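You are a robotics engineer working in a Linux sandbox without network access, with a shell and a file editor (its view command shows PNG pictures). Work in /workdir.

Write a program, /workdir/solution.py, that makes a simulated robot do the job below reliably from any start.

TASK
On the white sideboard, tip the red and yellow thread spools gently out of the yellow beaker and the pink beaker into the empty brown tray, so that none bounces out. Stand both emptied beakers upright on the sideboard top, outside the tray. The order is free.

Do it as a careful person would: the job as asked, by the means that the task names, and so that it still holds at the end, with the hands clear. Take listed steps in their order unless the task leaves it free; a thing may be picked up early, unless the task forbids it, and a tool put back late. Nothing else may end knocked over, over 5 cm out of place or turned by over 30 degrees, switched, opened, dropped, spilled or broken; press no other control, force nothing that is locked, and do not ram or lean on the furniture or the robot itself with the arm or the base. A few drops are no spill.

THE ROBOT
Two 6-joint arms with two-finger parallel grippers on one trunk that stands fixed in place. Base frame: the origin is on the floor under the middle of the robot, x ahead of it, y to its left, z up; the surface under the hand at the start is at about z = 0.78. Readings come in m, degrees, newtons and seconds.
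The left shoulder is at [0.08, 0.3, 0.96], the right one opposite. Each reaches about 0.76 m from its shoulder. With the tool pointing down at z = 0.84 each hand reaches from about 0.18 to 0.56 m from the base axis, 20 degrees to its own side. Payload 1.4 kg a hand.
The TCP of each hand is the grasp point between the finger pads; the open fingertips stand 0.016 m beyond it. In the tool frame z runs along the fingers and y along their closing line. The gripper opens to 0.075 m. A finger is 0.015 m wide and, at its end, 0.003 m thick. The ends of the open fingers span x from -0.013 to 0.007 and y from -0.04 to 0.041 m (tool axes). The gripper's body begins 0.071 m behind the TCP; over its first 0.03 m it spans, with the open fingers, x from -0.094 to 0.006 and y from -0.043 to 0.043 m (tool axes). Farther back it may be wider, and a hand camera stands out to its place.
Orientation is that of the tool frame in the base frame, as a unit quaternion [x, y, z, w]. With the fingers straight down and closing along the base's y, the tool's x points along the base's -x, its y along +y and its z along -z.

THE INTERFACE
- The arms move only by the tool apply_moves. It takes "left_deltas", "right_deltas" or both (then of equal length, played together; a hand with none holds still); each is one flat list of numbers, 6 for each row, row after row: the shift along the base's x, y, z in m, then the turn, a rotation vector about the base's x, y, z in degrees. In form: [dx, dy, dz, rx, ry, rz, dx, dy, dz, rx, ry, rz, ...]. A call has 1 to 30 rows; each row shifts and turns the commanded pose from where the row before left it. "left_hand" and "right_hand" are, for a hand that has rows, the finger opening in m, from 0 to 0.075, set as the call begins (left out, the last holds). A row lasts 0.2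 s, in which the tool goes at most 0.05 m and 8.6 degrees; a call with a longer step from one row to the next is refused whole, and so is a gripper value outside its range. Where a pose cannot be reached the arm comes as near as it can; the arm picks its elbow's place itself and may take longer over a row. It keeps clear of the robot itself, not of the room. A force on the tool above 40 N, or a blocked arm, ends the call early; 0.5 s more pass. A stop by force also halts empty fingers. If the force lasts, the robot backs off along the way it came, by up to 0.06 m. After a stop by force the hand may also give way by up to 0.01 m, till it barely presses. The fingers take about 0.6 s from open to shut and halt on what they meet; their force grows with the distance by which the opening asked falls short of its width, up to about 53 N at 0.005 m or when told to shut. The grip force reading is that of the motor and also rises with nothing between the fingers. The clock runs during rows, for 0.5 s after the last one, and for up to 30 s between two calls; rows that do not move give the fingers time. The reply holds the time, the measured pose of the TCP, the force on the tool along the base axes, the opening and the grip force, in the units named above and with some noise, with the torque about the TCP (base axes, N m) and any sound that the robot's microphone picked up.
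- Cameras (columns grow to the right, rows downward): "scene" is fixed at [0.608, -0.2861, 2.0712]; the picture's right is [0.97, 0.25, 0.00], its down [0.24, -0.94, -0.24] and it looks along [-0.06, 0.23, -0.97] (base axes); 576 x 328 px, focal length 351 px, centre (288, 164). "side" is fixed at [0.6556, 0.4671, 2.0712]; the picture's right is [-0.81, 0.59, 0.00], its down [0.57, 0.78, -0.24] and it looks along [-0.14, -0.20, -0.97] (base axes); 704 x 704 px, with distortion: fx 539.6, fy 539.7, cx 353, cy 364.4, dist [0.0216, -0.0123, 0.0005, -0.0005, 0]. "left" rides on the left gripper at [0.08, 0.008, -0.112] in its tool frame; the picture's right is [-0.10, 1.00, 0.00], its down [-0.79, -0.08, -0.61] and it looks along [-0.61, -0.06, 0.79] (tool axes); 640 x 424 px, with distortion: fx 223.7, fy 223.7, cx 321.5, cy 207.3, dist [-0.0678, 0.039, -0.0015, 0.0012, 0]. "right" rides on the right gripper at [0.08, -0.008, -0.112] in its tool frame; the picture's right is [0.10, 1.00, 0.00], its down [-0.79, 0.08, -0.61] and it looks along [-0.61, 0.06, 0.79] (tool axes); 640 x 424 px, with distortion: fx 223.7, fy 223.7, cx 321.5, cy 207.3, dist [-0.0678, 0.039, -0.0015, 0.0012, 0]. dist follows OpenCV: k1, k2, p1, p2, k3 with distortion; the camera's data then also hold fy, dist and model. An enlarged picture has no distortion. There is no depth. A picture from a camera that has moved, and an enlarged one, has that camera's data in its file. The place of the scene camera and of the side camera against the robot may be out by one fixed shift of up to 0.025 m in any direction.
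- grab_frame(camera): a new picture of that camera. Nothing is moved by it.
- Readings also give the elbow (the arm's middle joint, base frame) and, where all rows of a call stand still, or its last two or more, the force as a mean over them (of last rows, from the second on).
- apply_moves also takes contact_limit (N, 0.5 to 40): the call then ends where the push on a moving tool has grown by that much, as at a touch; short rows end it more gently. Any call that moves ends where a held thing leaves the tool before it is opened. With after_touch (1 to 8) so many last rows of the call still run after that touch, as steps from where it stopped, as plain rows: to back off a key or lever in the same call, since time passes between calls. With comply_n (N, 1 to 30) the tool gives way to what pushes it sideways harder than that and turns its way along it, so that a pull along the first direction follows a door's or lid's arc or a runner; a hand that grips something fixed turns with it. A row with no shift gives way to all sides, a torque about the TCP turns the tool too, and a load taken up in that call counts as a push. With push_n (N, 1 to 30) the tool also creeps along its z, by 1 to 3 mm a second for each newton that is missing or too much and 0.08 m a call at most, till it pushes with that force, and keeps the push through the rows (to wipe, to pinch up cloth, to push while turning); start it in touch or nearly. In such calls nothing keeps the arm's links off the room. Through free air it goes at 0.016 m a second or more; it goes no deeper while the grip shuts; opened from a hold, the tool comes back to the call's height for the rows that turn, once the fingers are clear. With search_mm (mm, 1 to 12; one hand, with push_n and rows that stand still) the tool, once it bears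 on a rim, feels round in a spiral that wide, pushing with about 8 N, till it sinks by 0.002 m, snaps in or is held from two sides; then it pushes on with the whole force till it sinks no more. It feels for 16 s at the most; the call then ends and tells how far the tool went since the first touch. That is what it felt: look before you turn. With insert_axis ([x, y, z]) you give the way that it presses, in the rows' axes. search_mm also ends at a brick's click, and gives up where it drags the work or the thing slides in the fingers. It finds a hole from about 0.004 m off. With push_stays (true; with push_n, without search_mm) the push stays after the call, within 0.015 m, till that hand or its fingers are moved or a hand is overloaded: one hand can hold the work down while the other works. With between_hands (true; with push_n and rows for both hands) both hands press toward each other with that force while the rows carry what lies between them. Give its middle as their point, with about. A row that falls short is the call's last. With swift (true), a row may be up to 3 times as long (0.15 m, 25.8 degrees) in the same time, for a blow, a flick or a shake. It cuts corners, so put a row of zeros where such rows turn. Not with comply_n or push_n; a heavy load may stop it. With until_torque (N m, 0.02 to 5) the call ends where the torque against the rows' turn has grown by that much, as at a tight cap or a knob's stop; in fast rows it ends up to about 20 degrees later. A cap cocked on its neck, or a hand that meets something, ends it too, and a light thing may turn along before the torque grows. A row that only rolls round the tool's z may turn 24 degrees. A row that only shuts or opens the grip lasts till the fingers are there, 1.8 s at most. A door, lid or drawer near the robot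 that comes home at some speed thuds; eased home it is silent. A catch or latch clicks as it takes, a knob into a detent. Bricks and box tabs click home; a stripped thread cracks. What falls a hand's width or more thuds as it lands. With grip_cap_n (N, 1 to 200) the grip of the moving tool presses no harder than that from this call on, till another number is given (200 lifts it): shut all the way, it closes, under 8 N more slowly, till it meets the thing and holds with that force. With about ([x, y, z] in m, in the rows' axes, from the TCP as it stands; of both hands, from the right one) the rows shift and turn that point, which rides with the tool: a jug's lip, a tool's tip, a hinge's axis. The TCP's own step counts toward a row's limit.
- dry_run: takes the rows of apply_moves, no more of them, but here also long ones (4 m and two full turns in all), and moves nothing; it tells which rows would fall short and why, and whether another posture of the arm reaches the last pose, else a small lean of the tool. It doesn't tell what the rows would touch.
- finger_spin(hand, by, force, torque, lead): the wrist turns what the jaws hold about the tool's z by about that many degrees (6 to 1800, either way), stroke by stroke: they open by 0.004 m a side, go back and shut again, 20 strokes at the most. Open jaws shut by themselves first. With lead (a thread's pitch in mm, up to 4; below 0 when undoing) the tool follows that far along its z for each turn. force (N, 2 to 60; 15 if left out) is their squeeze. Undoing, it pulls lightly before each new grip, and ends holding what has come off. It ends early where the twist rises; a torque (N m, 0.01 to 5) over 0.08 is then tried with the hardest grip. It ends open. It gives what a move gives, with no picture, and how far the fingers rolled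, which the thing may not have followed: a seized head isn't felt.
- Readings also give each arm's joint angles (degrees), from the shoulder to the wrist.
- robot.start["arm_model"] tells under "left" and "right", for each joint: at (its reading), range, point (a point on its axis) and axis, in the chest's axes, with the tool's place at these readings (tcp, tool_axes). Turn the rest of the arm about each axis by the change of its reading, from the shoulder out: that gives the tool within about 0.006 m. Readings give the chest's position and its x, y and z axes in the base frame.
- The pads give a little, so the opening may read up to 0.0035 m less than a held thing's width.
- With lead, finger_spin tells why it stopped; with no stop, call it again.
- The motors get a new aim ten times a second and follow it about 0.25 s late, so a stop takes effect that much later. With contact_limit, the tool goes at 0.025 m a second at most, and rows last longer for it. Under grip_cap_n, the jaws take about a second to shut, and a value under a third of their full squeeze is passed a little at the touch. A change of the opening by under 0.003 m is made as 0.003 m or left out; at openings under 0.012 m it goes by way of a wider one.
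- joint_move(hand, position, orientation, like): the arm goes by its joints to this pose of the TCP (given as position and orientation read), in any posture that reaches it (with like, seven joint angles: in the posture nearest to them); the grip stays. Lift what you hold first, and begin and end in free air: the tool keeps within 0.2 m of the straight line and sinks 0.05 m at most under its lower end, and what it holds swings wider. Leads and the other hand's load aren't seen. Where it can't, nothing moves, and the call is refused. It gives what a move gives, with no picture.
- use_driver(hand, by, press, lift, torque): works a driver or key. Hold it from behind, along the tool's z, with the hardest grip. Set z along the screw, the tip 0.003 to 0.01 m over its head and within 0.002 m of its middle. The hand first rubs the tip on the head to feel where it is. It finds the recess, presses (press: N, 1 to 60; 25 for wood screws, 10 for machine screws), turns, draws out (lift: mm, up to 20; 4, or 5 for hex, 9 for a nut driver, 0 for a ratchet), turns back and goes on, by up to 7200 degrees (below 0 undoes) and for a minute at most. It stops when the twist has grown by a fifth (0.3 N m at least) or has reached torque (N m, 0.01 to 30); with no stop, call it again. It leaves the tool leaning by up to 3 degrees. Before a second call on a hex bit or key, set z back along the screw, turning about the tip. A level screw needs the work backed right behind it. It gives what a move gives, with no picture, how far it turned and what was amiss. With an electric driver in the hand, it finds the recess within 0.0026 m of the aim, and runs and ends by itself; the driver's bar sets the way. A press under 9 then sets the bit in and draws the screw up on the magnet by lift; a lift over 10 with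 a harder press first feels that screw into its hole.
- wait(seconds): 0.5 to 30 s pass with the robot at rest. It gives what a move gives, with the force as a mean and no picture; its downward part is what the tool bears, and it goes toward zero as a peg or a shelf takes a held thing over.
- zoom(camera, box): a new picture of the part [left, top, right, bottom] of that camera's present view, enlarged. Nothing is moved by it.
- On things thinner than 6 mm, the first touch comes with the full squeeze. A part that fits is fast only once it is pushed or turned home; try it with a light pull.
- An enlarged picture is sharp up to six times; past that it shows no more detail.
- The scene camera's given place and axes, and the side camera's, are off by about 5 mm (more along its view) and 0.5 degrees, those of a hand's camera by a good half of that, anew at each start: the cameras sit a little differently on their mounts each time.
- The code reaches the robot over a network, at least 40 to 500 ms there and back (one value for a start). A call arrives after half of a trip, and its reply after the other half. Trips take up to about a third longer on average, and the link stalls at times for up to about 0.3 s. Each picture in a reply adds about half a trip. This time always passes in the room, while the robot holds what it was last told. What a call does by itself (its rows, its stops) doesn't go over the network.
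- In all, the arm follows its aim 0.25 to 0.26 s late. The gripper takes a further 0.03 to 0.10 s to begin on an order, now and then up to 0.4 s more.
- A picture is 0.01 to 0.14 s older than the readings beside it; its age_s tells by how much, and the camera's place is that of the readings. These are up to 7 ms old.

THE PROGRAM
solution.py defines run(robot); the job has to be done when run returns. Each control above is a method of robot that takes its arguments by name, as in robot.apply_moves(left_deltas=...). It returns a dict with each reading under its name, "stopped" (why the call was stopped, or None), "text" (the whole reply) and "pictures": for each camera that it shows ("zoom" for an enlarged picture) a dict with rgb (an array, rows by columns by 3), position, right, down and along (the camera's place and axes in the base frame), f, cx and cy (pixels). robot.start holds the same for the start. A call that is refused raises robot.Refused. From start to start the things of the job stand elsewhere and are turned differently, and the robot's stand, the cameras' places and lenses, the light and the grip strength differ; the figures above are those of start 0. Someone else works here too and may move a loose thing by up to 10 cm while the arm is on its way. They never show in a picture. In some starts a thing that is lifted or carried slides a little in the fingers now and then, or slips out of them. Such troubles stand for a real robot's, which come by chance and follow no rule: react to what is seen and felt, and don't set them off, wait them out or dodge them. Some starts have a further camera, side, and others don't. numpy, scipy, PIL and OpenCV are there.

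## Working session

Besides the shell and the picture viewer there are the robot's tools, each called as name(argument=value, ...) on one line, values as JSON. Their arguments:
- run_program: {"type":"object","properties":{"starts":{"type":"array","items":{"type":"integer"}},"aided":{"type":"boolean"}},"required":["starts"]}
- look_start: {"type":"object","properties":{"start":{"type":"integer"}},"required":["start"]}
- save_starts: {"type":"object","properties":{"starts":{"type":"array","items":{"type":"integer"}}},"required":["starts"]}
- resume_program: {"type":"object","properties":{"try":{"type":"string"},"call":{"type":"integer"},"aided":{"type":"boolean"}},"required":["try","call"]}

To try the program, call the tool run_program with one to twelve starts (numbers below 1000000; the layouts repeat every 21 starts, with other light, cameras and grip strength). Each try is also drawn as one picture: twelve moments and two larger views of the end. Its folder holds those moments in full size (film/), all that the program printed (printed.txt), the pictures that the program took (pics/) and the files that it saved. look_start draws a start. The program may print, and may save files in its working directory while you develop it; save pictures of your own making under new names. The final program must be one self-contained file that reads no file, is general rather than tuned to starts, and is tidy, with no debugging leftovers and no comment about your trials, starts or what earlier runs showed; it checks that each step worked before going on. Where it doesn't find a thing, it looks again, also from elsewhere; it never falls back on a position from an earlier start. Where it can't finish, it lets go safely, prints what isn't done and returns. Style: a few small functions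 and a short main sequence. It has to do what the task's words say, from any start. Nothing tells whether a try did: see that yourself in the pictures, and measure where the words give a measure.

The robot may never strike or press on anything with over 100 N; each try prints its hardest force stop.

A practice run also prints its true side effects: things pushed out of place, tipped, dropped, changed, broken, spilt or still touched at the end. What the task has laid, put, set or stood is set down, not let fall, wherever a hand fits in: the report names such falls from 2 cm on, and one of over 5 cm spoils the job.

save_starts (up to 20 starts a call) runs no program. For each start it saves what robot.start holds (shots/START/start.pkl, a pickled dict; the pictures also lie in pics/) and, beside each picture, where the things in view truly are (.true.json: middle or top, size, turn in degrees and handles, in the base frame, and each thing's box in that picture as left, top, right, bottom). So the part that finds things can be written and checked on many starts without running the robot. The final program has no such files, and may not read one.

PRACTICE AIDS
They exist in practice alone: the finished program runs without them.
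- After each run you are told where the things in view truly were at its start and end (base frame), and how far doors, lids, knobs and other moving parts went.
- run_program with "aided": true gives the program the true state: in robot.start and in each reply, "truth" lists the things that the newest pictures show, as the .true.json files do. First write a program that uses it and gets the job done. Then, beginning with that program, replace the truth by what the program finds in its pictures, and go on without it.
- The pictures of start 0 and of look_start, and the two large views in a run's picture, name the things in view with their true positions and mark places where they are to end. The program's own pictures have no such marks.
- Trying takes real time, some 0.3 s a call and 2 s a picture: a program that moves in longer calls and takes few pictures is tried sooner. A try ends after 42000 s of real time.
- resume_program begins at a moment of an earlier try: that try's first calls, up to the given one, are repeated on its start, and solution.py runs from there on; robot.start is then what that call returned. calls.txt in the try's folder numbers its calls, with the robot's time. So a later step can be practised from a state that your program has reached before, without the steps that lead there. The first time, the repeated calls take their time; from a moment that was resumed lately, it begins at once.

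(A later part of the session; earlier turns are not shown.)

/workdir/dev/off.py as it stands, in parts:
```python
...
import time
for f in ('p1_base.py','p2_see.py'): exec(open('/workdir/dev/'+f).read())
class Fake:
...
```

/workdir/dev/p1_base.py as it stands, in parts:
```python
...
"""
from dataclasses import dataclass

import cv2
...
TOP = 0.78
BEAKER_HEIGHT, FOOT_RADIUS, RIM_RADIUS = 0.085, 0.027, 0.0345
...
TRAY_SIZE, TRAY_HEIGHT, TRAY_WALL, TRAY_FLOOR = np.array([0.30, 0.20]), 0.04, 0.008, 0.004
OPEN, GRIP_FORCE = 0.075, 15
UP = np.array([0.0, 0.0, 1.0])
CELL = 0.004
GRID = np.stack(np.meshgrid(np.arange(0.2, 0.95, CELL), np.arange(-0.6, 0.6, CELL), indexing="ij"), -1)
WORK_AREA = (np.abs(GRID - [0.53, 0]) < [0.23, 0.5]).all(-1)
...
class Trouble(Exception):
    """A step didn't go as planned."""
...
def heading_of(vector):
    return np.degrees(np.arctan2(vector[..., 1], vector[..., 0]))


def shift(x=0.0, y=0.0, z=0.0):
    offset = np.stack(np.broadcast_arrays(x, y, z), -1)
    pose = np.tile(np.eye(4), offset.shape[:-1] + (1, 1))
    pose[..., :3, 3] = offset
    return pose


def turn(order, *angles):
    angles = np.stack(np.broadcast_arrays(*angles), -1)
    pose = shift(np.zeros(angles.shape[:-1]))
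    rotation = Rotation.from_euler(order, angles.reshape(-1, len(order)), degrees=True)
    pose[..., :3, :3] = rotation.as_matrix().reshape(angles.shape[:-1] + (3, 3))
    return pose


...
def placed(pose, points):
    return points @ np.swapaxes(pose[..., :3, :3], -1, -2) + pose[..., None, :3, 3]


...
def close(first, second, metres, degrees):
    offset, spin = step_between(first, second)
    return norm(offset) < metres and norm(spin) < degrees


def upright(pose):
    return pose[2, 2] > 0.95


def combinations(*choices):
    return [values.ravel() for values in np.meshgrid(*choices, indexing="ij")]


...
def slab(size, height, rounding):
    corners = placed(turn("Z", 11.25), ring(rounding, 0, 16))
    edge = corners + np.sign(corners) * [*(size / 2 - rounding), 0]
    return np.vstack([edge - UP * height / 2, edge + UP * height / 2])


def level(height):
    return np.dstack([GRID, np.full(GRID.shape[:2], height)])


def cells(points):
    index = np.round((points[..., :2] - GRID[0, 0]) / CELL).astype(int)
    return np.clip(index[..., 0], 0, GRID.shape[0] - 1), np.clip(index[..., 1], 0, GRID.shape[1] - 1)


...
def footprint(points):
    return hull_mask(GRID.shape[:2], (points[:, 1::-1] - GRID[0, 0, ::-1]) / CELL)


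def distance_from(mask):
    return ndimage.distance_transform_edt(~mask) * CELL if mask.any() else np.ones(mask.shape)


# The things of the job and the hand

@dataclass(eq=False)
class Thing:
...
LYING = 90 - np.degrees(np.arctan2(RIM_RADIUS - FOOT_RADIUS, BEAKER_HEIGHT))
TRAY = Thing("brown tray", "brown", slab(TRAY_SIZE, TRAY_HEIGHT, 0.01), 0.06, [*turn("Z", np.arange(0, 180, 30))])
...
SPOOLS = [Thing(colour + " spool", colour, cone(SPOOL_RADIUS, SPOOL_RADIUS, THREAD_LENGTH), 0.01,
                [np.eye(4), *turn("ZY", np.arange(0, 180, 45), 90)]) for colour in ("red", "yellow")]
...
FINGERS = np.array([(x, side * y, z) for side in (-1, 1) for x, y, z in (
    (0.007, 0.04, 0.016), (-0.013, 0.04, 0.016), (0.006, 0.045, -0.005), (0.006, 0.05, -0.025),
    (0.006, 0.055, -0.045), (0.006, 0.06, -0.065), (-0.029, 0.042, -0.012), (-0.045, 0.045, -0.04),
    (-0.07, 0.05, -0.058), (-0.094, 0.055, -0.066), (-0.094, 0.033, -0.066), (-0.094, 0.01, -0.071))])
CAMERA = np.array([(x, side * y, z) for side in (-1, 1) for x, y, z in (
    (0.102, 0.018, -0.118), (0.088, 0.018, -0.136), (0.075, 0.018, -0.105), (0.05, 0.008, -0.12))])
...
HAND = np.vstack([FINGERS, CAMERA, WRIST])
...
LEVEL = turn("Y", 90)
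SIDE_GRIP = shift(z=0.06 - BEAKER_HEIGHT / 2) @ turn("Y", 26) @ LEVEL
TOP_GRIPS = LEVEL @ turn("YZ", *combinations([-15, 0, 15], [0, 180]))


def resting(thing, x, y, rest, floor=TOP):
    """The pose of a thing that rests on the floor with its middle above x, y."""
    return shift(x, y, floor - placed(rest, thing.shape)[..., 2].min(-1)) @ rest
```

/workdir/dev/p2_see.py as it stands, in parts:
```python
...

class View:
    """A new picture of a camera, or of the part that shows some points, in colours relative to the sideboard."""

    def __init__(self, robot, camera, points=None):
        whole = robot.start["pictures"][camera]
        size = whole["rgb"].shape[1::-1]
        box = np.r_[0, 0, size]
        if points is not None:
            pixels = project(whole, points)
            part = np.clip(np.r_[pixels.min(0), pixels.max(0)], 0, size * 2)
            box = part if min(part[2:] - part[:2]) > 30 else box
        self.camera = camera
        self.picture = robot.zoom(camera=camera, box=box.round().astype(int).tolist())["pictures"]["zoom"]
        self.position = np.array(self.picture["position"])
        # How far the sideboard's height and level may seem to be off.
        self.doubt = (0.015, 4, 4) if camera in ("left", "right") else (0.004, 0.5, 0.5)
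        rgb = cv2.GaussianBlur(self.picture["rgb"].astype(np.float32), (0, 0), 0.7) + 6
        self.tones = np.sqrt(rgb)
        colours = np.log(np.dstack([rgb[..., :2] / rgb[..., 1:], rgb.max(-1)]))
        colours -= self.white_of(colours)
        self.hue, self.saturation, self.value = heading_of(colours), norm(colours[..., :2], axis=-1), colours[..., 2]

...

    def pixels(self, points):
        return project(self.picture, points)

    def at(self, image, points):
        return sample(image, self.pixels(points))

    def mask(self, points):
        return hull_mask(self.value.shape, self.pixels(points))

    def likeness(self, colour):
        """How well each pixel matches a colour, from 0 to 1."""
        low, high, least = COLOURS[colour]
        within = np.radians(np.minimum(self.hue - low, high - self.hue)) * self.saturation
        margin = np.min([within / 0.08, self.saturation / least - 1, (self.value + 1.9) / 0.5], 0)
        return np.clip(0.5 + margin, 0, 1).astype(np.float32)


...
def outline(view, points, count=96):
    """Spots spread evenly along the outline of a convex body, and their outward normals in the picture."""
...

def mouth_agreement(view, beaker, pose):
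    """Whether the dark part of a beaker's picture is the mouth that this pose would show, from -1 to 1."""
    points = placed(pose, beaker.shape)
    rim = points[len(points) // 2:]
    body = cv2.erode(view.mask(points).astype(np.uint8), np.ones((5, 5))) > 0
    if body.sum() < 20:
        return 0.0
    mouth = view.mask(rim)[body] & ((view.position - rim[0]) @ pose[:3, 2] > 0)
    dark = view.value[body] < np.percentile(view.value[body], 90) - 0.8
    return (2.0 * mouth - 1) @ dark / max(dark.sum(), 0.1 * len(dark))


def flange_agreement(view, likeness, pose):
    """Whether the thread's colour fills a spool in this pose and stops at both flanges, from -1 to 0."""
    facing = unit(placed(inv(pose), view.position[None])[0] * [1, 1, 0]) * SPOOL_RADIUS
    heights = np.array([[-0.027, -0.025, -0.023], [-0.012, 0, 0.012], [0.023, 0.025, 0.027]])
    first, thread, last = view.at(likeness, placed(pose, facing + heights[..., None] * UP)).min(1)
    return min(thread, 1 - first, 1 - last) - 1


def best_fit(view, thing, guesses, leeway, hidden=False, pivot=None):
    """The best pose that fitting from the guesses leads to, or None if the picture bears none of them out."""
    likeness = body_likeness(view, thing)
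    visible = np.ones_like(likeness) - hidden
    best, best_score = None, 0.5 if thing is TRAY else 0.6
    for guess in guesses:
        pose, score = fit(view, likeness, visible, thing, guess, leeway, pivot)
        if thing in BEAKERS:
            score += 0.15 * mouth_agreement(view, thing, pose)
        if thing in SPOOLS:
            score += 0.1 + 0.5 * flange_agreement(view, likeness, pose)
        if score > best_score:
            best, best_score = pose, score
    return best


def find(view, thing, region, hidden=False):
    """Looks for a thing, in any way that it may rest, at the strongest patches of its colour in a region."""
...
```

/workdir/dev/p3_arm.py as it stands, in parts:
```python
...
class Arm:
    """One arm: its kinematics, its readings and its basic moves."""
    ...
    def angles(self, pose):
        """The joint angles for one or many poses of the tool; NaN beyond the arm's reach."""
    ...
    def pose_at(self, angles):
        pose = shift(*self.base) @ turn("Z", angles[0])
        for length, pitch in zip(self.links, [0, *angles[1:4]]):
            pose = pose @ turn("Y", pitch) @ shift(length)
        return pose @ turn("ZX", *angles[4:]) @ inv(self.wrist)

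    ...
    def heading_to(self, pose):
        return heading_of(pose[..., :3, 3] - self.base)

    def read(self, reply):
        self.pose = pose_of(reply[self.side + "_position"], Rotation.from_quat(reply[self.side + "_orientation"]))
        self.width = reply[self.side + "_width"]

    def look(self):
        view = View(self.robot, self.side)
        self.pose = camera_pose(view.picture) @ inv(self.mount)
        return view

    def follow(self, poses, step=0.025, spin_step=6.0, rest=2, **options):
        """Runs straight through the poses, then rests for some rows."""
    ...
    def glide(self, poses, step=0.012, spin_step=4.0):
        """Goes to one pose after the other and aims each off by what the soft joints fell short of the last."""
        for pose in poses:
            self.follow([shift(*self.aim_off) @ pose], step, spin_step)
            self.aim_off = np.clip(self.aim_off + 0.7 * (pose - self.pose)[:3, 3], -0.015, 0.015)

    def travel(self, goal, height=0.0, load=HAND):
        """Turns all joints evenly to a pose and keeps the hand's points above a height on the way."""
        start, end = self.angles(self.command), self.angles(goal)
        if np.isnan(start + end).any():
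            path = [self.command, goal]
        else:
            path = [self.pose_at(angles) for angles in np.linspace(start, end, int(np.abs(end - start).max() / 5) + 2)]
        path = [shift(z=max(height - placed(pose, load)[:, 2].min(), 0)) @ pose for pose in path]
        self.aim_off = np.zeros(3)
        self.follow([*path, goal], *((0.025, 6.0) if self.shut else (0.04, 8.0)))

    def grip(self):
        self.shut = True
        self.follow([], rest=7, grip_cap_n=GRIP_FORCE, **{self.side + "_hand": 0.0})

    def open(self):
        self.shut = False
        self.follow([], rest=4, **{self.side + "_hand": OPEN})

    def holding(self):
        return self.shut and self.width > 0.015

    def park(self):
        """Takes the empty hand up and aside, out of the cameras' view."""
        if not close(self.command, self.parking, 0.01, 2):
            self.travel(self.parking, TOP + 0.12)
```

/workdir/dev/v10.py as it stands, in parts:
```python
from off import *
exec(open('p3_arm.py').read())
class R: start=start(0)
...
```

```bash
cd /workdir/dev; python3 - <<'E'
import re
s=open('p2_see.py').read()
a=s.index("        rgb = cv2.GaussianBlur(self.picture"); b=s.index("    def pixels(self")
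s=s[:a]+'''        self.tones = np.sqrt(smoothed(self.picture))
        colours = colours_of(self.picture)
        cast = white_among(colours_of(whole).reshape(-1, 3))
        top = self.at(colours, level(TOP))[WORK_AREA & (GRID[..., 0] > 0.46)]
        top = top[(top[:, 2] > 0) & (norm(top[:, :2] - cast[:2], axis=-1) < 0.15)]
        colours -= white_among(top) if len(top) > 500 else np.r_[cast[:2], np.percentile(colours[..., 2], 75)]
        self.hue, self.saturation, self.value = heading_of(colours), norm(colours[..., :2], axis=-1), colours[..., 2]

'''+s[b:]
s=s.replace('''class View:''','''def smoothed(picture):
    return cv2.GaussianBlur(picture["rgb"].astype(np.float32), (0, 0), 0.7) + 6


def colours_of(picture):
    """Red over green, green over blue and brightness, as logarithms."""
    rgb = smoothed(picture)
    return np.log(np.dstack([rgb[..., :2] / rgb[..., 1:], rgb.max(-1)]))


def white_among(colours):
    """The commonest of the brighter colours."""
    colours = colours[colours[:, 2] >= np.median(colours[:, 2])]
    white = np.median(colours, 0)
    for _ in range(3):
        apart = norm(colours[:, :2] - white[:2], axis=-1)
        white = np.median(colours[apart <= np.median(apart)], 0)
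    return white


class View:''')
a=s.index("def mouth_agreement"); b=s.index("def flange_agreement")
s=s[:a]+'''def mouth_agreement(view, likeness, beaker, pose):
    """A bonus if a beaker is dark where this pose puts its mouth, less a penalty if its wall is off colour."""
    points = placed(pose, beaker.shape)
    rim = points[len(points) // 2:]
    body = cv2.erode(view.mask(points).astype(np.uint8), np.ones((5, 5))) > 0
    if body.sum() < 20:
        return -1.0
    mouth = view.mask(rim)[body] & ((view.position - rim[0]) @ pose[:3, 2] > 0)
    dark = view.value[body] < np.percentile(view.value[body], 90) - 0.8
    darkness = (2.0 * mouth - 1) @ dark / max(dark.sum(), 0.1 * len(dark))
    return 0.15 * darkness - 0.5 * ((1 - likeness[body]) * ~mouth).mean()


'''+s[b:]
s=s.replace("score += 0.15 * mouth_agreement(view, thing, pose)","score += mouth_agreement(view, likeness, thing, pose)")
s=s.replace("score += 0.1 + 0.5 * flange_agreement(view, likeness, pose)","score += flange_agreement(view, likeness, pose)")
s=s.replace('''"""Whether the thread's colour fills a spool in this pose and stops at both flanges, from -1 to 0."""''','''"""A bonus if the thread's colour fills a spool in this pose and stops at both flanges, else a penalty."""''')
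s=s.replace("return min(thread, 1 - first, 1 - last) - 1","return 0.5 * min(thread, 1 - first, 1 - last) - 0.4")
open('p2_see.py','w').write(s)

s=open('p3_arm.py').read()
a=s.index("    def travel("); b=s.index("    def grip(")
s=s[:a]+'''    def travel(self, goal, heights=TOP, points=HAND):
        """Turns all joints evenly to a pose; on the way the hand doesn't dip, and its points stay above the heights."""
        start, end = self.angles(self.command), self.angles(goal)
        if np.isnan(start + end).any():
            path = np.array([self.command, goal])
        else:
            count = int(np.abs(end - start).max() / 5) + 2
            path = np.array([self.pose_at(angles) for angles in np.linspace(start, end, count)])
        lowest = placed(path[[0, -1]], points)[..., 2].min()
        lifts = np.maximum(-clearance(path, points, np.maximum(heights, np.full(WORK_AREA.shape, lowest))), 0)
        self.aim_off = np.zeros(3)
        speeds = (0.025, 6.0) if self.shut else (0.04, 8.0)
        self.follow([*shift(z=ndimage.maximum_filter1d(lifts, 3)) @ path, goal], *speeds)

    def lower(self, depth):
        """Sinks by that much at most, till what the hand holds stands on something."""
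        try:
            self.follow([shift(z=-depth) @ self.command], step=0.003, contact_limit=6)
        except Trouble:
            pass

'''+s[b:]
s=s.replace('''    def open(self):
        self.shut = False
        self.follow([], rest=4, **{self.side + "_hand": OPEN})

    def holding(self):
        return self.shut and self.width > 0.015
''','''    def holding(self):
        if self.shut:
            self.follow([], rest=4)
        return self.shut and self.width > 0.015

    def release(self):
        """Opens the fingers and draws them back."""
        if self.shut:
            self.shut = False
            self.follow([], rest=4, **{self.side + "_hand": OPEN})
        self.follow([self.command @ shift(z=-0.07)], step=0.012, rest=0)
''')
s=s.replace('''    def read(self''','''    def lookout(self, x, y):
        """A pose from which the hand's camera looks down at a place on the sideboard."""
        place = shift(x, y, TOP)
        return place @ turn("Z", self.heading_to(place)) @ shift(-0.1, 0, 0.19) @ turn("Y", 60) @ LEVEL

    def read(self''')
open('p3_arm.py','w').write(s)

s=open('p1_base.py').read()
s=s.replace('''

# The things of the job''','''

def clearance(poses, points, heights):
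    """How far the points stay above a height map, for each pose."""
    points = placed(poses, points)
    return (points[..., 2] - heights[cells(points)]).min(-1)


# The things of the job''')
s=s.replace('''TOP_GRIPS = LEVEL @ turn("YZ", *combinations([-15, 0, 15], [0, 180]))
''','''TOP_GRIPS = LEVEL @ turn("YZ", *combinations([-15, 0, 15], [0, 180]))
SPOOL_GRIPS = np.vstack([TOP_GRIPS, turn("Y", 90) @ TOP_GRIPS]) @ shift(z=-0.007)
''')
s=s.replace("from dataclasses import dataclass\n","from collections import Counter\nfrom dataclasses import dataclass\n")
open('p1_base.py','w').write(s)
E
cat > p4_job.py <<'E'

# The layout

class Layout:
    """Where the things are. The hands may see them a little shifted, as the cameras' places are not exact."""

    def __init__(self, robot, arms):
        self.robot, self.arms = robot, arms
        self.poses, self.homes = {}, {}
        self.filled = np.zeros(WORK_AREA.shape, bool)

    def fixed_views(self):
        area = np.vstack([level(TOP)[WORK_AREA], level(TOP + BEAKER_HEIGHT)[WORK_AREA]])
        for camera in ("scene", "side"):
            if camera in self.robot.start["pictures"]:
                yield View(self.robot, camera, area)

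    def all_views(self):
        yield from self.fixed_views()
        for arm in self.arms:
            for y in (0.0, arm.base[1]):
                arm.travel(arm.lookout(0.6, y), TOP + 0.12)
                yield arm.look()
            arm.park()

    def tray_in(self, view):
        """The tray's pose, or None, and the closest view of it that this camera gives."""
        tray = find(view, TRAY, WORK_AREA)
        if tray is None or view.camera in ("left", "right"):
            return tray, view
        near = View(self.robot, view.camera, placed(tray, TRAY.shape * [1.2, 1.3, 2]))
        closer = best_fit(near, TRAY, [tray], (0.01, 0.01, *view.doubt, 3))
        return tray if closer is None else closer, near

    def note_tray(self, view, tray):
        """Keeps the tray's pose and the part of its floor that something covers."""
        opening = view.mask(placed(tray, slab(TRAY_SIZE - TRAY_WALL, 0, 0.01) + UP * TRAY_HEIGHT / 2))
        bare = view.likeness(TRAY.colour) * opening
        low, high = (view.at(bare, level(tray[2, 3] + height)) < 0.5 for height in (-0.012, 0.004))
        floor = footprint(placed(tray, slab(TRAY_SIZE - 0.03, 0, 0.01)))
        self.poses[TRAY] = resting(TRAY, *tray[:2, 3], turn("Z", heading_of(tray[:3, 0])))
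        self.filled = ndimage.binary_opening(low & high & floor, np.ones((4, 4)))

    def check_tray(self):
        """Finds the tray anew, without moving an arm; its spools go with it."""
        for view in self.fixed_views():
            tray, near = self.tray_in(view)
            if tray is not None:
                if not same_place(tray, self.poses[TRAY]):
                    self.poses = {thing: pose for thing, pose in self.poses.items() if not self.in_tray(thing)}
                    self.note_tray(near, tray)
                return

    def note_things(self, view):
        """Adds what a view shows of the things that have not been found yet."""
        tray, near = self.tray_in(view)
        if tray is not None and TRAY not in self.poses:
            self.note_tray(near, tray)
        if TRAY not in self.poses:
            return
        tray = self.poses[TRAY] if tray is None else tray
        offset = shift(*(self.poses[TRAY] - tray)[:2, 3])
        inside = footprint(placed(tray, TRAY.shape))
        for thing in BEAKERS + SPOOLS:
            searches = [(view, WORK_AREA & ~inside), (near, inside)]
            for shown, region in searches if thing in BEAKERS else searches[::-1]:
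                if thing not in self.poses:
                    pose = find(shown, thing, region, self.beakers_in(shown, inv(offset)))
                    self.poses.update({} if pose is None else {thing: offset @ pose})

    def beakers_in(self, view, offset):
        masks = [view.mask(placed(offset @ self.poses[beaker], 1.15 * beaker.shape))
                 for beaker in BEAKERS if beaker in self.poses]
        return np.any(masks, axis=0)

    def survey(self, spools_out):
        """Finds everything anew, from one viewpoint after another till nothing is missing."""
        self.poses = {}
        for view in self.all_views():
            self.note_things(view)
            if all(thing in self.poses for thing in (TRAY, *BEAKERS)) and self.spools_seen() >= spools_out:
                break
        for arm in self.arms:
            arm.park()
        for beaker in BEAKERS:
            if self.standing(beaker) or (beaker in self.poses and beaker not in self.homes):
                self.homes[beaker] = self.poses[beaker][:2, 3]

    def spools_seen(self):
        return sum(spool in self.poses for spool in SPOOLS)

    def in_tray(self, thing):
        return thing in self.poses and self.tray_depth()[cells(self.poses[thing][:3, 3])] > 0

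    def standing(self, beaker):
        return beaker in self.poses and upright(self.poses[beaker]) and not self.in_tray(beaker)

    def tray_depth(self):
        """How far each cell lies within the tray's outline."""
        local = placed(inv(self.poses[TRAY]), level(TOP))[..., :2]
        return (TRAY_SIZE / 2 - np.abs(local)).min(-1)

    def heights(self, without, margin=0.0):
        """The height of what stands on each cell or within a margin of it, leaving one thing out."""
        depth, filled = self.tray_depth(), self.filled
        if without in self.poses:
            filled = filled & (distance_from(footprint(placed(self.poses[without], without.shape))) > 0.015)
        heights = TOP + np.select([depth < 0, depth < TRAY_WALL, filled], [0, TRAY_HEIGHT, 0.03], TRAY_FLOOR)
        for thing, pose in self.poses.items():
            if thing not in (TRAY, without):
                points = placed(pose, thing.shape * 1.1)
                on_top = thing in SPOOLS and self.filled[distance_from(footprint(points)) < 0.012].mean() > 0.7
                heights = np.maximum(heights, footprint(points) * (points[:, 2].max() + 0.024 * on_top))
        size = 2 * round(margin / CELL) + 1
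        return cv2.dilate(heights, cv2.getStructuringElement(cv2.MORPH_ELLIPSE, (size, size)))

    def free_spot(self, beaker, room):
        """The place near a beaker's own that best leaves this much room round its middle."""
        away = GRID - self.homes[beaker]
        shortfall = np.maximum(room - distance_from(self.heights(beaker) > TOP), 0)
        cost = norm(away, axis=-1) + 3 * shortfall + (away[..., 0] < -0.01)
        return GRID.reshape(-1, 2)[cost.argmin()]


def same_place(tray, other):
    return any(close(tray, other @ turn("Z", half), 0.012, 3) for half in (0, 180))


# Taking and putting

def hand_costs(arm, layout, thing, hands):
    """How poor each pose of the hand is for taking or leaving a thing; infinite where it can't be used."""
    ways = hands[..., None, :, :] @ shift(z=[0, -0.045, -0.09])
    slack = arm.slack(ways).min(-1)
    tight = [clearance(ways, HAND, layout.heights(thing, margin)).min(-1) < 0.003 for margin in (0.004, 0.016, 0.032)]
    costs = (np.abs(arm.angles(hands)[..., 4]) / 60 + 4 * np.abs(hands[..., 2, 1])
             + np.maximum(15 - slack, 0) / 10 + 0.7 * tight[1] + 0.35 * tight[2])
    return np.where((slack < 2) | tight[0], np.inf, costs)


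def cheapest(costs, what):
    if not np.isfinite(costs.min()):
        raise Trouble(f"there is no way to {what}")
    return np.unravel_index(costs.argmin(), costs.shape)


def spun(pose):
    """A round thing's pose, turned all the way about its own axis in steps."""
    return pose @ turn("Z", np.arange(0, 360, 10))


def examine(arm, layout, thing):
    """Looks at a thing from close by; gives its pose as the hand sees it."""
    expected = layout.poses[thing][:3, 3]
    arm.travel(arm.lookout(*expected[:2]), TOP + 0.12)
    seen = find(arm.look(), thing, norm(GRID - expected[:2], axis=-1) < 0.09)
    if seen is None or norm(seen[:2, 3] - expected[:2]) > 0.06:
        raise Trouble(f"the {thing.name} is no longer where it was")
    return seen


def grip_costs(arm, layout, thing, seen, grips):
    there = resting(thing, *layout.poses[thing][:2, 3], shift(*-seen[:3, 3]) @ seen,
                    TOP + TRAY_FLOOR * layout.in_tray(thing))
    return hand_costs(arm, layout, thing, spun(there)[:, None] @ grips)


class Load:
    """A thing in the hand: held is its pose in the tool frame, offset leads from the layout to the hand's view."""

    def __init__(self, arm, thing, held, offset):
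        self.arm, self.thing, self.held, self.offset = arm, thing, held, offset

    def check(self):
        """Sees how the thing sits in the fingers now; gives the view."""
        view = self.arm.look()
        slides, pivots = combinations([0, -0.018, 0.018], [0, -15, 15])
        guesses = self.arm.pose @ turn("Y", pivots) @ self.held @ shift(z=slides)
        seen = best_fit(view, self.thing, guesses, (0.01, 0.01, 0.01, 8, 8, 8))
        if seen is not None:
            self.held = inv(self.arm.pose) @ seen
        elif not self.arm.holding():
            raise Trouble(f"the {self.thing.name} has slipped out of the hand")
        return view

    def points(self):
        """The hand's points and the thing's, in the tool frame."""
        first, last = np.split(self.thing.shape[::2], 2)
        return np.vstack([HAND, placed(self.held, np.vstack(np.linspace(first, last, 4)))])

    def carry(self, layout, goal):
        self.arm.travel(goal, layout.heights(self.thing, 0.035) + 0.025, self.points())


def take(arm, layout, thing, seen, grips):
    """Closes in on a thing by sight, grips it and lifts it."""
    spin, choice = cheapest(grip_costs(arm, layout, thing, seen, grips), f"grip the {thing.name}")
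    seen, grip = spun(seen)[spin], grips[choice]
    arm.travel(seen @ grip @ shift(z=-0.09))
    for back, tolerance in ((0.055, 0.025), (0.0, 0.015), (0.0, 0.015)):
        guesses = shift(*combinations([0, -0.012, 0.012], [0, -0.012, 0.012])) @ seen
        last, seen = seen, best_fit(arm.look(), thing, guesses, (0.01, 0.01, 0.01, 4, 4, 4 if upright(seen) else 10))
        if seen is None or not close(seen, last, tolerance, 25):
            raise Trouble(f"the {thing.name} has moved as the hand came near")
        arm.glide([seen @ grip @ shift(z=-back)] * (2 if back else 1))
    arm.grip()
    if not arm.holding():
        raise Trouble(f"the fingers missed the {thing.name}")
    load = Load(arm, thing, inv(arm.pose) @ seen, shift(*(seen - layout.poses[thing])[:3, 3]))
    arm.follow([shift(z=0.08) @ arm.command], step=0.012)
    load.check()
    return load


def put(layout, load, targets, costs=0.0):
    """Sets the load down in the best of the target poses and lets go."""
    arm = load.arm

    def hand_above(height):
        hands = targets @ inv(load.held)
        scraping = np.maximum(TOP + 0.016 - placed(hands, CAMERA)[..., 2].min(-1), 0)
        total = hand_costs(arm, layout, load.thing, hands) + costs + 100 * scraping
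        return shift(z=height) @ load.offset @ hands[cheapest(total, f"set the {load.thing.name} down")]

    load.carry(layout, hand_above(0.07))
    load.check()
    arm.glide([hand_above(0.04), hand_above(0.012)])
    arm.lower(0.03)
    arm.release()


def stand(layout, load):
    """Stands a beaker up at its own place; if it has slid in the fingers, it may have to land leaning a little."""
    layout.check_tray()
    spot = layout.free_spot(load.thing, RIM_RADIUS + 0.04)
    headings, leans = combinations(np.arange(0, 360, 10), np.arange(-12, 21, 4))
    put(layout, load, resting(load.thing, *spot, turn("ZY", headings, leans)), np.abs(leans) / 10)


# Pouring

# The beaker's tilt at each stage, and how far its lip is drawn back by then. The first stage is a look from above.
TILTS = np.array([80, 88, 97, 103, 108, 113, 118, 124, 130, 130])
DRAWS = np.array([0, 0, 0, 0, 0, 0, 0, 0.004, 0.01, 0.025])


def lane_costs(layout, beaker, lips, headings):
    """How short of bare tray floor a spool would be that leaves the lip at each place in each direction."""
    depth, heights = layout.tray_depth(), layout.heights(beaker)
    gaps = distance_from((heights > TOP + 0.01) & (depth > TRAY_WALL))
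    ways = turn("Z", headings)[:, :2, 0]
    lane = cells(lips[:, None, None] + ways[:, None] * np.array([0, 0.02, 0.04, 0.055, 0.08])[:, None])
    return np.maximum(0.025 - gaps[lane].min(-1), 0) + np.maximum(0.04 - depth[lane][..., :4].min(-1), 0)


def plan_pour(layout, load, correction):
    """The hand's poses at all stages, for the place and direction that let the lip come lowest over bare floor."""
    arm, points = load.arm, load.points()
    headings, rolls = combinations(np.arange(0, 360, 10), [-30, -15, 0, 15, 30])
    about_lip = (turn("Z", headings)[:, None] @ shift(-DRAWS) @ turn("Y", TILTS)
                 @ shift(-RIM_RADIUS, 0, -BEAKER_HEIGHT / 2) @ turn("Z", rolls)[:, None] @ inv(load.held))
    lips = GRID[::3, ::3][layout.tray_depth()[::3, ::3] > 0.03]
    lanes = lane_costs(layout, load.thing, lips, headings)
    reachable = arm.slack(correction @ shift(*lips.T, TOP + 0.03)[:, None] @ about_lip[:, 5]) > 0
    lanes = np.where(reachable, lanes, np.inf)
    place, way = np.unravel_index(np.argsort(lanes, axis=None, kind="stable")[:4000], lanes.shape)
    hands = shift(*lips[place].T, TOP)[:, None] @ about_lip[way]
    near, wide = (np.maximum(layout.heights(load.thing, margin), (TOP + TRAY_HEIGHT) * (layout.tray_depth() < 0))
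                  for margin in (0.012, 0.035))
    lifts = 0.012 - clearance(hands, points, near)
    lifts[:, 0] = 0.028 - clearance(hands[:, 0], points, wide)
    lifts[:, 1] = np.maximum(lifts[:, 1], (lifts[:, 0] + lifts[:, 2]) / 2)
    hands = correction @ shift(z=lifts) @ hands
    slack = arm.slack(hands).min(1)
    journey = np.abs(arm.angles(hands[:, 0]) - arm.angles(arm.command)).max(-1)
    costs = (lifts[:, 3:9] @ [0.2, 0.3, 0.4, 0.3, 0.2, 0.1] + 2 * lanes[place, way]
             + 0.002 * np.maximum(10 - slack, 0) + 1e-4 * (np.abs(rolls[way]) + np.nan_to_num(journey)))
    return hands[cheapest(np.where(slack > 2, costs, np.inf), f"tip the {load.thing.name} over the tray")]


def tray_below(layout, load, view):
    """The tray's pose as the pouring hand sees it, or None if it is not where the layout has it."""
    arm, expected = load.arm, layout.poses[TRAY]
    gripper = np.vstack([FINGERS, [(0.01, 0.03, -0.11), (0.01, -0.03, -0.11)]])
    hidden = view.mask(placed(arm.pose, gripper)) | view.mask(placed(arm.pose @ load.held, 1.08 * load.thing.shape))
    guesses = shift(*combinations([0, -0.05, 0.05], [0, -0.05, 0.05])) @ expected
    seen = best_fit(view, TRAY, guesses, (0.02, 0.02, 0.01, 3, 3, 3), hidden, pivot=arm.pose[:3, 3])
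    return seen if seen is not None and close(seen, expected, 0.055, 12) else None


def aim_pour(layout, load):
    """Brings the beaker over the tray and gives the poses of the pour, corrected by the hand's view."""
    arm, lifted = load.arm, load.arm.command
    hands = plan_pour(layout, load, np.eye(4))
    for _ in range(5):
        load.carry(layout, hands[0])
        tray = tray_below(layout, load, load.check())
        if tray is None:
            load.carry(layout, lifted)
            layout.check_tray()
        hands = plan_pour(layout, load, np.eye(4) if tray is None else tray @ inv(layout.poses[TRAY]))
        if tray is not None and close(hands[0], arm.command, 0.06, 25):
            return hands
    raise Trouble("the hand's camera doesn't find the tray")


def pour(layout, load):
    """Tips the beaker slowly with its lip just above the tray's floor, draws it off the spool and rights it."""
    arm, hands = load.arm, aim_pour(layout, load)
    arm.glide(hands[:3])
    arm.glide(hands[3:], step=0.006, spin_step=1.0)
    arm.follow([*shift(z=0.03) @ hands[:1:-2], hands[0]], step=0.012, spin_step=4.0)


# The steps of the job

def empty(arm, layout, beaker):
    seen = examine(arm, layout, beaker)
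    if not upright(seen):
        return raise_fallen(arm, layout, beaker, seen)
    load = take(arm, layout, beaker, seen, SIDE_GRIP[None])
    lifted = arm.command
    try:
        pour(layout, load)
    finally:
        if arm.holding():
            load.carry(layout, lifted)
            stand(layout, load)


def raise_fallen(arm, layout, beaker, seen=None):
    """Stands a beaker up, or first lays it down again so that the hand can."""
    seen = examine(arm, layout, beaker) if seen is None else seen
    if grip_costs(arm, layout, beaker, seen, SIDE_GRIP[None]).min() < 3:
        return stand(layout, take(arm, layout, beaker, seen, SIDE_GRIP[None]))
    load = take(arm, layout, beaker, seen, TOP_GRIPS)
    targets = resting(beaker, *layout.free_spot(beaker, 0.09), turn("ZY", np.arange(0, 360, 15), LYING))
    put(layout, load, targets, hand_costs(arm, layout, beaker, targets @ SIDE_GRIP))


def gather(arm, layout, spool):
    """Lays a spool that has fallen out of a beaker into the tray."""
    seen = examine(arm, layout, spool)
    load = take(arm, layout, spool, seen, SPOOL_GRIPS)
    layout.check_tray()
    room = distance_from((layout.heights(spool) > TOP + 0.01) | (layout.tray_depth() < 0))[::3, ::3]
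    rests = turn("ZY", np.arange(0, 360, 20), 90 * (abs(seen[2, 2]) < 0.7) + 180 * (seen[2, 2] < -0.7))
    x, y = GRID[::3, ::3][room > 0.025].T[..., None]
    put(layout, load, resting(spool, x, y, rests, TOP + TRAY_FLOOR), -20 * room[room > 0.025][:, None])


def let_go(arm):
    """After trouble: sets down what the hand still holds, and takes the hand clear."""
    for move in (lambda: arm.holding() and arm.lower(0.2), arm.release, arm.park):
        try:
            move()
        except Trouble as trouble:
            print(trouble)


def steps_left(layout, emptied, tries):
    """What is still to do, the most pressing first."""
    if TRAY not in layout.poses:
        return []
    steps = [(raise_fallen, beaker) for beaker in BEAKERS if beaker in layout.poses and not layout.standing(beaker)]
    steps += [(gather, spool) for spool in SPOOLS if spool in layout.poses and not layout.in_tray(spool)]
    steps += [(empty, beaker) for beaker in BEAKERS if layout.standing(beaker) and beaker not in emptied
              and (layout.spools_seen() < len(SPOOLS) or not tries[empty, beaker])]
    return sorted((step for step in steps if tries[step] < 5), key=lambda step: tries[step] // 2)


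def report(layout):
    undone = [f"the {TRAY.name} was not found"] if TRAY not in layout.poses else (
        [f"the {spool.name} was not seen in the tray" for spool in SPOOLS if not layout.in_tray(spool)]
        + [f"the {beaker.name} was not seen standing beside it" for beaker in BEAKERS if not layout.standing(beaker)])
    print("Not done: " + "; ".join(undone) if undone else "Done: both spools are in the tray, both beakers stand.")


def run(robot):
    arms = [Arm(robot, side) for side in ("left", "right")]
    layout, emptied, tipped, tries = Layout(robot, arms), set(), set(), Counter()
    for arm in arms:
        arm.park()
    layout.survey(0)
    while steps := steps_left(layout, emptied, tries):
        step, thing = steps[0]
        tries[step, thing] += 1
        arm = min(arms, key=lambda arm: norm(layout.poses[thing][:3, 3] - arm.base))
        spools_before = layout.spools_seen()
        try:
            step(arm, layout, thing)
            tipped |= {thing} if step is empty else set()
            arm.park()
        except Trouble as trouble:
            print(trouble)
            let_go(arm)
        layout.survey(len(tipped | emptied))
        if thing in BEAKERS and layout.spools_seen() > spools_before:
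            emptied.add(thing)
    report(layout)
E
cat > tail.py <<'E'


# ---- development log (not part of the final program)
import pickle as _pk, time as _time, traceback as _tb, sys as _sys
_LOG, _TXT, _ST = [], [], {}
def _say(*a): _TXT.append(' '.join(str(x) for x in a))
def _r(v, k=1000): return (np.asarray(v) * k).round().astype(int).tolist()
def _things(r):
    t = r.get('truth'); return t['things'] if isinstance(t, dict) else t
class _Robot:
    def __init__(s, r): s.r, s.start, s.n = r, r.start, 0
    def zoom(s, **k):
        r = s.r.zoom(**k); s.n += 1
        _LOG.append(dict(cam=k['camera'], pic=r['pictures']['zoom'], truth=_things(r), tag=_sys._getframe(2).f_code.co_name + '/' + _sys._getframe(3).f_code.co_name, fits=[], call=s.n))
        r['pictures']['zoom']['id'] = len(_LOG) - 1
        return r
    def apply_moves(s, **k):
        r = s.r.apply_moves(**k); s.n += 1
        if r['stopped']: _say('  STOP call', s.n, r['stopped'])
        _ST['reply'] = r
        return r
_fit0, _best0 = fit, best_fit
def fit(*a):
    r = _fit0(*a); v, l, _, th = a[:4]
    _ST['sc'].append(r[1] + (mouth_agreement(v, l, th, r[0]) if th in BEAKERS else flange_agreement(v, l, r[0]) if th in SPOOLS else 0)); return r
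def best_fit(view, thing, *a, **k):
    _ST['sc'] = []; p = _best0(view, thing, *a, **k); e = _LOG[view.picture['id']]; sc = max(_ST['sc'], default=0)
    e['fits'].append((thing.name, p, sc)); out = ''
    if p is not None:
        out = f"{_r(p[:3, 3])} tilt {np.degrees(np.arccos(np.clip(p[2, 2], -1, 1))):.0f}"
        ts = [t for t in e['truth'] or [] if thing.name.split()[1] in t['name']]
        if ts:
            t = min(ts, key=lambda t: norm(p[:3, 3] - t['centre'])); out += f" err {_r(p[:3, 3] - t['centre'])} true tilt {t['tilt']}"
    if p is not None or sc > 0.45 or thing not in SPOOLS: _say(f"  #{view.picture['id']} c{e['call']} {e['cam']} {e['tag']} {thing.name} {sc:.2f}", out)
    return p
def _wrap(name):
    f = globals()[name]
    def g(*a, **k):
        _say(name, *[x.name for x in a if isinstance(x, Thing)], 'c', _ST['robot'].n)
        try: return f(*a, **k)
        except Trouble as e: _say('  TROUBLE in', name, e); raise
    globals()[name] = g
for _n in ('empty', 'raise_fallen', 'gather', 'take', 'pour', 'put', 'let_go'): _wrap(_n)
_plan0, _lower0, _glide0, _check0 = plan_pour, Arm.lower, Arm.glide, Load.check
def plan_pour(layout, load, corr):
    t0 = _time.process_time(); h = _plan0(layout, load, corr); b = inv(corr) @ h @ load.held
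    low = placed(b, load.thing.shape[32:])[..., 2].min(-1) - TOP
    _say('  plan at', _r(b[5, :2, 3]), 'head', round(heading_of(b[5, :3, 2])), 'lip', _r(low), 'slack', round(load.arm.slack(h).min()), f'{_time.process_time() - t0:.1f}s'); return h
def _lower(s, d):
    z, c = s.pose[2, 3], s.command[2, 3]; _lower0(s, d); r = _ST['reply']
    _say('  lowered', _r(z - s.pose[2, 3]), 'force', r[s.side + '_force'], 'w', s.width)
def _glide(s, poses, **k):
    out = []
    for p in poses: _glide0(s, [p], **k); out.append(_r((s.pose - p)[:3, 3]))
    _say('  glide', *[','.join(map(str, o)) for o in out])
def _check(s):
    v = _check0(s); d = SIDE_GRIP @ s.held
    _say('  held', _r(d[:3, 3]), _r(np.degrees(np.arcsin(np.clip(d[:2, 2], -1, 1))), 1), 'w', s.arm.width); return v
Arm.lower, Arm.glide, Load.check = _lower, _glide, _check
_run0 = run
def run(robot):
    _ST['robot'] = _Robot(robot)
    try: _run0(_ST['robot'])
    except Exception: _say(_tb.format_exc()); print('CRASH', _TXT[-1][-300:])
    open('log.txt', 'w').write('\n'.join(_TXT) + '\n'); _pk.dump(_LOG, open('log.pkl', 'wb'))
E
cat > build.sh <<'E'
cd /workdir/dev; cat p1_base.py p2_see.py p3_arm.py p4_job.py > clean.py
if [ "$1" = final ]; then cp clean.py ../solution.py; else cat clean.py tail.py > ../solution.py; fi
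python3 -c "exec(open('/workdir/solution.py').read())" && wc -l clean.py && awk 'length>120{print FILENAME": "FNR}' clean.py
E
sh build.sh
```

```text
889 clean.py
```

run_program(starts=[0], aided=true)

```text
start 0: the program ran to its end; ended at 953 s after 424 calls; force stops 0; side effects: none; picture: runs/007_start0/film.png
truly, at the start (base frame, m): plastic beaker middle [0.52, -0.2, 0.823], turned 0.0 degrees; catch-all tray middle [0.475, 0.098, 0.8], turned -93.0 degrees; thread spool middle [0.52, -0.2, 0.809], turned 0.0 degrees; sideboard top top [0.652, 0.095, 0.78], turned -90.0 degrees; plastic beaker middle [0.52, 0.3, 0.823], turned 0.0 degrees; thread spool middle [0.52, 0.3, 0.809], turned 0.0 degrees; hand sanitiser bottle middle [0.41, -0.445, 0.83], turned -60.0 degrees; toothbrush middle [0.451, 0.46, 0.787], turned -30.0 degrees; baby oil bottle middle [0.6, -0.42, 0.868], turned 0.0 degrees; sticky notes pack middle [0.515, 0.056, 0.795], turned -3.0 degrees; hand wipes pack middle [0.505, 0.57, 0.85], turned -15.0 degrees; baby wipes pack middle [0.505, 0.57, 0.807], turned 160.0 degrees; tape roll middle [0.71, 0.2, 0.792], turned 0.0 degrees; carved money toad middle [0.735, 0.4, 0.845], turned 0.0 degrees; card wallet case middle [0.73, -0.42, 0.791], turned 0.0 degrees; sideboard top drawer middle [0.58, 0.095, 0.633], slid to 0.0 (shut 0.0, open 0.363)
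truly, at the end (base frame, m): plastic beaker middle [0.559, -0.261, 0.823], turned -23.0 degrees; catch-all tray middle [0.478, 0.088, 0.8], turned -93.0 degrees; thread spool middle [0.446, -0.022, 0.809], turned 146.0 degrees; sideboard top top [0.652, 0.095, 0.78], turned -90.0 degrees; plastic beaker middle [0.52, 0.311, 0.823], turned -53.0 degrees; thread spool middle [0.529, 0.308, 0.809], turned -43.0 degrees; hand sanitiser bottle middle [0.41, -0.445, 0.83], turned -60.0 degrees; toothbrush middle [0.451, 0.46, 0.787], turned -30.0 degrees; ballpoint pen middle [0.45, 0.687, 0.784], turned 5.0 degrees; hand wipes pack middle [0.505, 0.57, 0.85], turned -15.0 degrees; baby wipes pack middle [0.505, 0.57, 0.807], turned 160.0 degrees
truly, parts that move: sideboard top drawer slides from 0 (shut) to 363 (open) mm: 0 at the start, 0 to 0 on the way, 0 at the end; sideboard near door turns from 0 (shut) to 100 (open) degrees: 0 at the start, 0 to 0 on the way, 0 at the end; sideboard second drawer slides from 0 (shut) to 363 (open) mm: 0 at the start, 0 to 0 on the way, 0 at the end
the left arm was stopped: stopped in row 8 (left hand): the held thing left the tool; the commanded pose is now the measured one
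the red spool is no longer where it was
the red spool is no longer where it was
the yellow beaker has moved as the hand came near
the red spool is no longer where it was
the red spool is no longer where it was
the red spool is no longer where it was
Not done: the red spool was not seen in the tray; the yellow spool was not seen in the tray
```

```bash
cd /workdir; wc -l dev/p*.py; head -75 runs/007_start0/log.txt | cut -c1-170
```

```text
  169 dev/p1_base.py
  181 dev/p2_see.py
  139 dev/p3_arm.py
  400 dev/p4_job.py
  889 total
  #0 c3 scene fixed_views/all_views brown tray 0.82 [468, 108, 799] tilt 0 err [-7, 10, -1] true tilt 0
  #1 c4 scene tray_in/note_things brown tray 0.85 [469, 106, 800] tilt 0 err [-6, 8, 0] true tilt 0
  #0 c3 scene fixed_views/all_views pink beaker 1.12 [513, 311, 822] tilt 0 err [-7, 11, -1] true tilt 0
  #0 c3 scene fixed_views/all_views yellow beaker 1.06 [514, -196, 823] tilt 0 err [-6, 4, 0] true tilt 0
empty pink beaker c 4
  #2 c6 left look/examine pink beaker 1.06 [515, 292, 824] tilt 1 err [-5, -8, 1] true tilt 0
take pink beaker c 6
  #3 c8 left look/take pink beaker 0.81 [522, 299, 822] tilt 3 err [2, -1, -1] true tilt 0
  glide -3,1,-1 0,1,1
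  #4 c11 left look/take pink beaker 0.88 [523, 298, 821] tilt 1 err [3, -2, -2] true tilt 0
  glide 1,0,2
  #5 c13 left look/take pink beaker 0.66 [525, 300, 821] tilt 1 err [5, 0, -2] true tilt 0
  glide 0,-1,1
  STOP call 17 stopped in row 8 (left hand): the held thing left the tool; the commanded pose is now the measured one
  TROUBLE in take the left arm was stopped: stopped in row 8 (left hand): the held thing left the tool; the commanded pose is now the measured one
  TROUBLE in empty the left arm was stopped: stopped in row 8 (left hand): the held thing left the tool; the commanded pose is now the measured one
let_go c 17
  STOP call 20 stopped in row 15 (left hand): the force on the tool changed by as much as was asked; the commanded pose now lies on the row's line, as far along as the to
  lowered 120 force [1.8, 0.7, -2.1] w 0.0
  #6 c24 scene fixed_views/all_views brown tray 0.84 [463, 101, 799] tilt 0 err [-7, 8, -1] true tilt 0
  #7 c25 scene tray_in/note_things brown tray 0.91 [464, 100, 801] tilt 0 err [-6, 7, 1] true tilt 0
  #6 c24 scene fixed_views/all_views pink beaker 1.05 [579, 356, 811] tilt 85 err [-7, 12, 1] true tilt 86
  #6 c24 scene fixed_views/all_views yellow beaker 1.02 [515, -195, 823] tilt 0 err [-5, 5, 0] true tilt 0
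  #6 c24 scene fixed_views/all_views red spool 0.55 
raise_fallen pink beaker c 25
  #8 c27 left look/examine pink beaker 0.84 [580, 337, 814] tilt 86 err [-6, -7, 4] true tilt 86
take pink beaker c 27
  #9 c29 left look/take pink beaker 0.95 [586, 341, 812] tilt 87 err [0, -3, 2] true tilt 86
  glide -5,0,3 1,1,2
  #10 c32 left look/take pink beaker 0.96 [587, 341, 812] tilt 86 err [1, -3, 2] true tilt 86
  glide 1,0,5
  #11 c34 left look/take pink beaker 0.89 [588, 342, 809] tilt 85 err [2, -2, -1] true tilt 86
  glide 0,-1,-1
  #12 c39 left look/check pink beaker 0.76 [586, 341, 887] tilt 87 err [1, -1, 0] true tilt 86
  held [-3, 0, 18] [41, -2] w 0.0643
put c 39
  #13 c41 left look/check pink beaker 0.67 [516, 326, 871] tilt 87 err [1, -4, 0] true tilt 87
  held [-4, 0, 18] [41, -2] w 0.0643
  glide -3,1,0 1,1,5
  STOP call 44 stopped in row 10 (left hand): the force on the tool changed by as much as was asked; the commanded pose now lies on the row's line, as far along as the to
  lowered 15 force [-0.3, 0.8, 0.7] w 0.0643
  #14 c49 scene fixed_views/all_views brown tray 0.86 [463, 102, 799] tilt 0 err [-7, 9, -1] true tilt 0
  #15 c50 scene tray_in/note_things brown tray 0.88 [464, 100, 801] tilt 0 err [-6, 7, 1] true tilt 0
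  #14 c49 scene fixed_views/all_views pink beaker 1.15 [513, 341, 811] tilt 85 err [-7, 12, 1] true tilt 86
  #14 c49 scene fixed_views/all_views yellow beaker 1.02 [514, -195, 823] tilt 0 err [-6, 5, 0] true tilt 0
  #14 c49 scene fixed_views/all_views red spool 0.52 
raise_fallen pink beaker c 50
  #16 c52 left look/examine pink beaker 0.82 [517, 321, 811] tilt 86 err [-3, -8, 1] true tilt 86
take pink beaker c 52
  #17 c54 left look/take pink beaker 0.98 [516, 325, 806] tilt 85 err [-4, -4, -4] true tilt 86
  glide -1,-1,-4 -1,-1,-3
  #18 c57 left look/take pink beaker 0.98 [518, 328, 806] tilt 83 err [-2, -1, -4] true tilt 86
  glide 4,0,12
  #19 c59 left look/take pink beaker 0.82 [520, 329, 804] tilt 83 err [0, 0, -6] true tilt 86
  glide 1,-1,4
  #20 c64 left look/check pink beaker 0.84 [515, 331, 868] tilt 86 err [-1, 1, -5] true tilt 86
  held [2, -1, -2] [3, -2] w 0.068
  #21 c65 scene fixed_views/check_tray brown tray 0.86 [463, 101, 799] tilt 0 err [-7, 8, -1] true tilt 0
  #22 c66 scene tray_in/check_tray brown tray 0.83 [464, 100, 800] tilt 0 err [-6, 7, 0] true tilt 0
put c 66
  #23 c68 left look/check pink beaker 0.73 [521, 313, 888] tilt 4 err [5, 3, -2] true tilt 3
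  held [2, 0, -3] [6, -1] w 0.068
  glide 0,-1,0 0,-1,0
  STOP call 71 stopped in row 12 (left hand): the force on the tool changed by as much as was asked; the commanded pose now lies on the row's line, as far along as the to
  lowered 11 force [-0.2, 0.6, -1.3] w 0.068
  #24 c75 scene fixed_views/all_views brown tray 0.86 [463, 101, 799] tilt 0 err [-7, 8, -1] true tilt 0
  #25 c76 scene tray_in/note_things brown tray 0.89 [464, 101, 800] tilt 0 err [-6, 8, 0] true tilt 0
  #24 c75 scene fixed_views/all_views pink beaker 1.12 [513, 322, 822] tilt 0 err [-7, 11, -1] true tilt 0
  #24 c75 scene fixed_views/all_views yellow beaker 1.03 [515, -195, 823] tilt 0 err [-5, 5, 0] true tilt 0
  #24 c75 scene fixed_views/all_views red spool 0.63 [683, -407, 793] tilt 90 err [163, -207, -16] true tilt 0
gather red spool c 76
  TROUBLE in gather the red spool is no longer where it was
let_go c 78
  #27 c81 scene fixed_views/all_views brown tray 0.86 [463, 102, 799] tilt 0 err [-7, 9, -1] true tilt 0
  #28 c82 scene tray_in/note_things brown tray 0.90 [464, 100, 801] tilt 0 err [-6, 7, 1] true tilt 0
```

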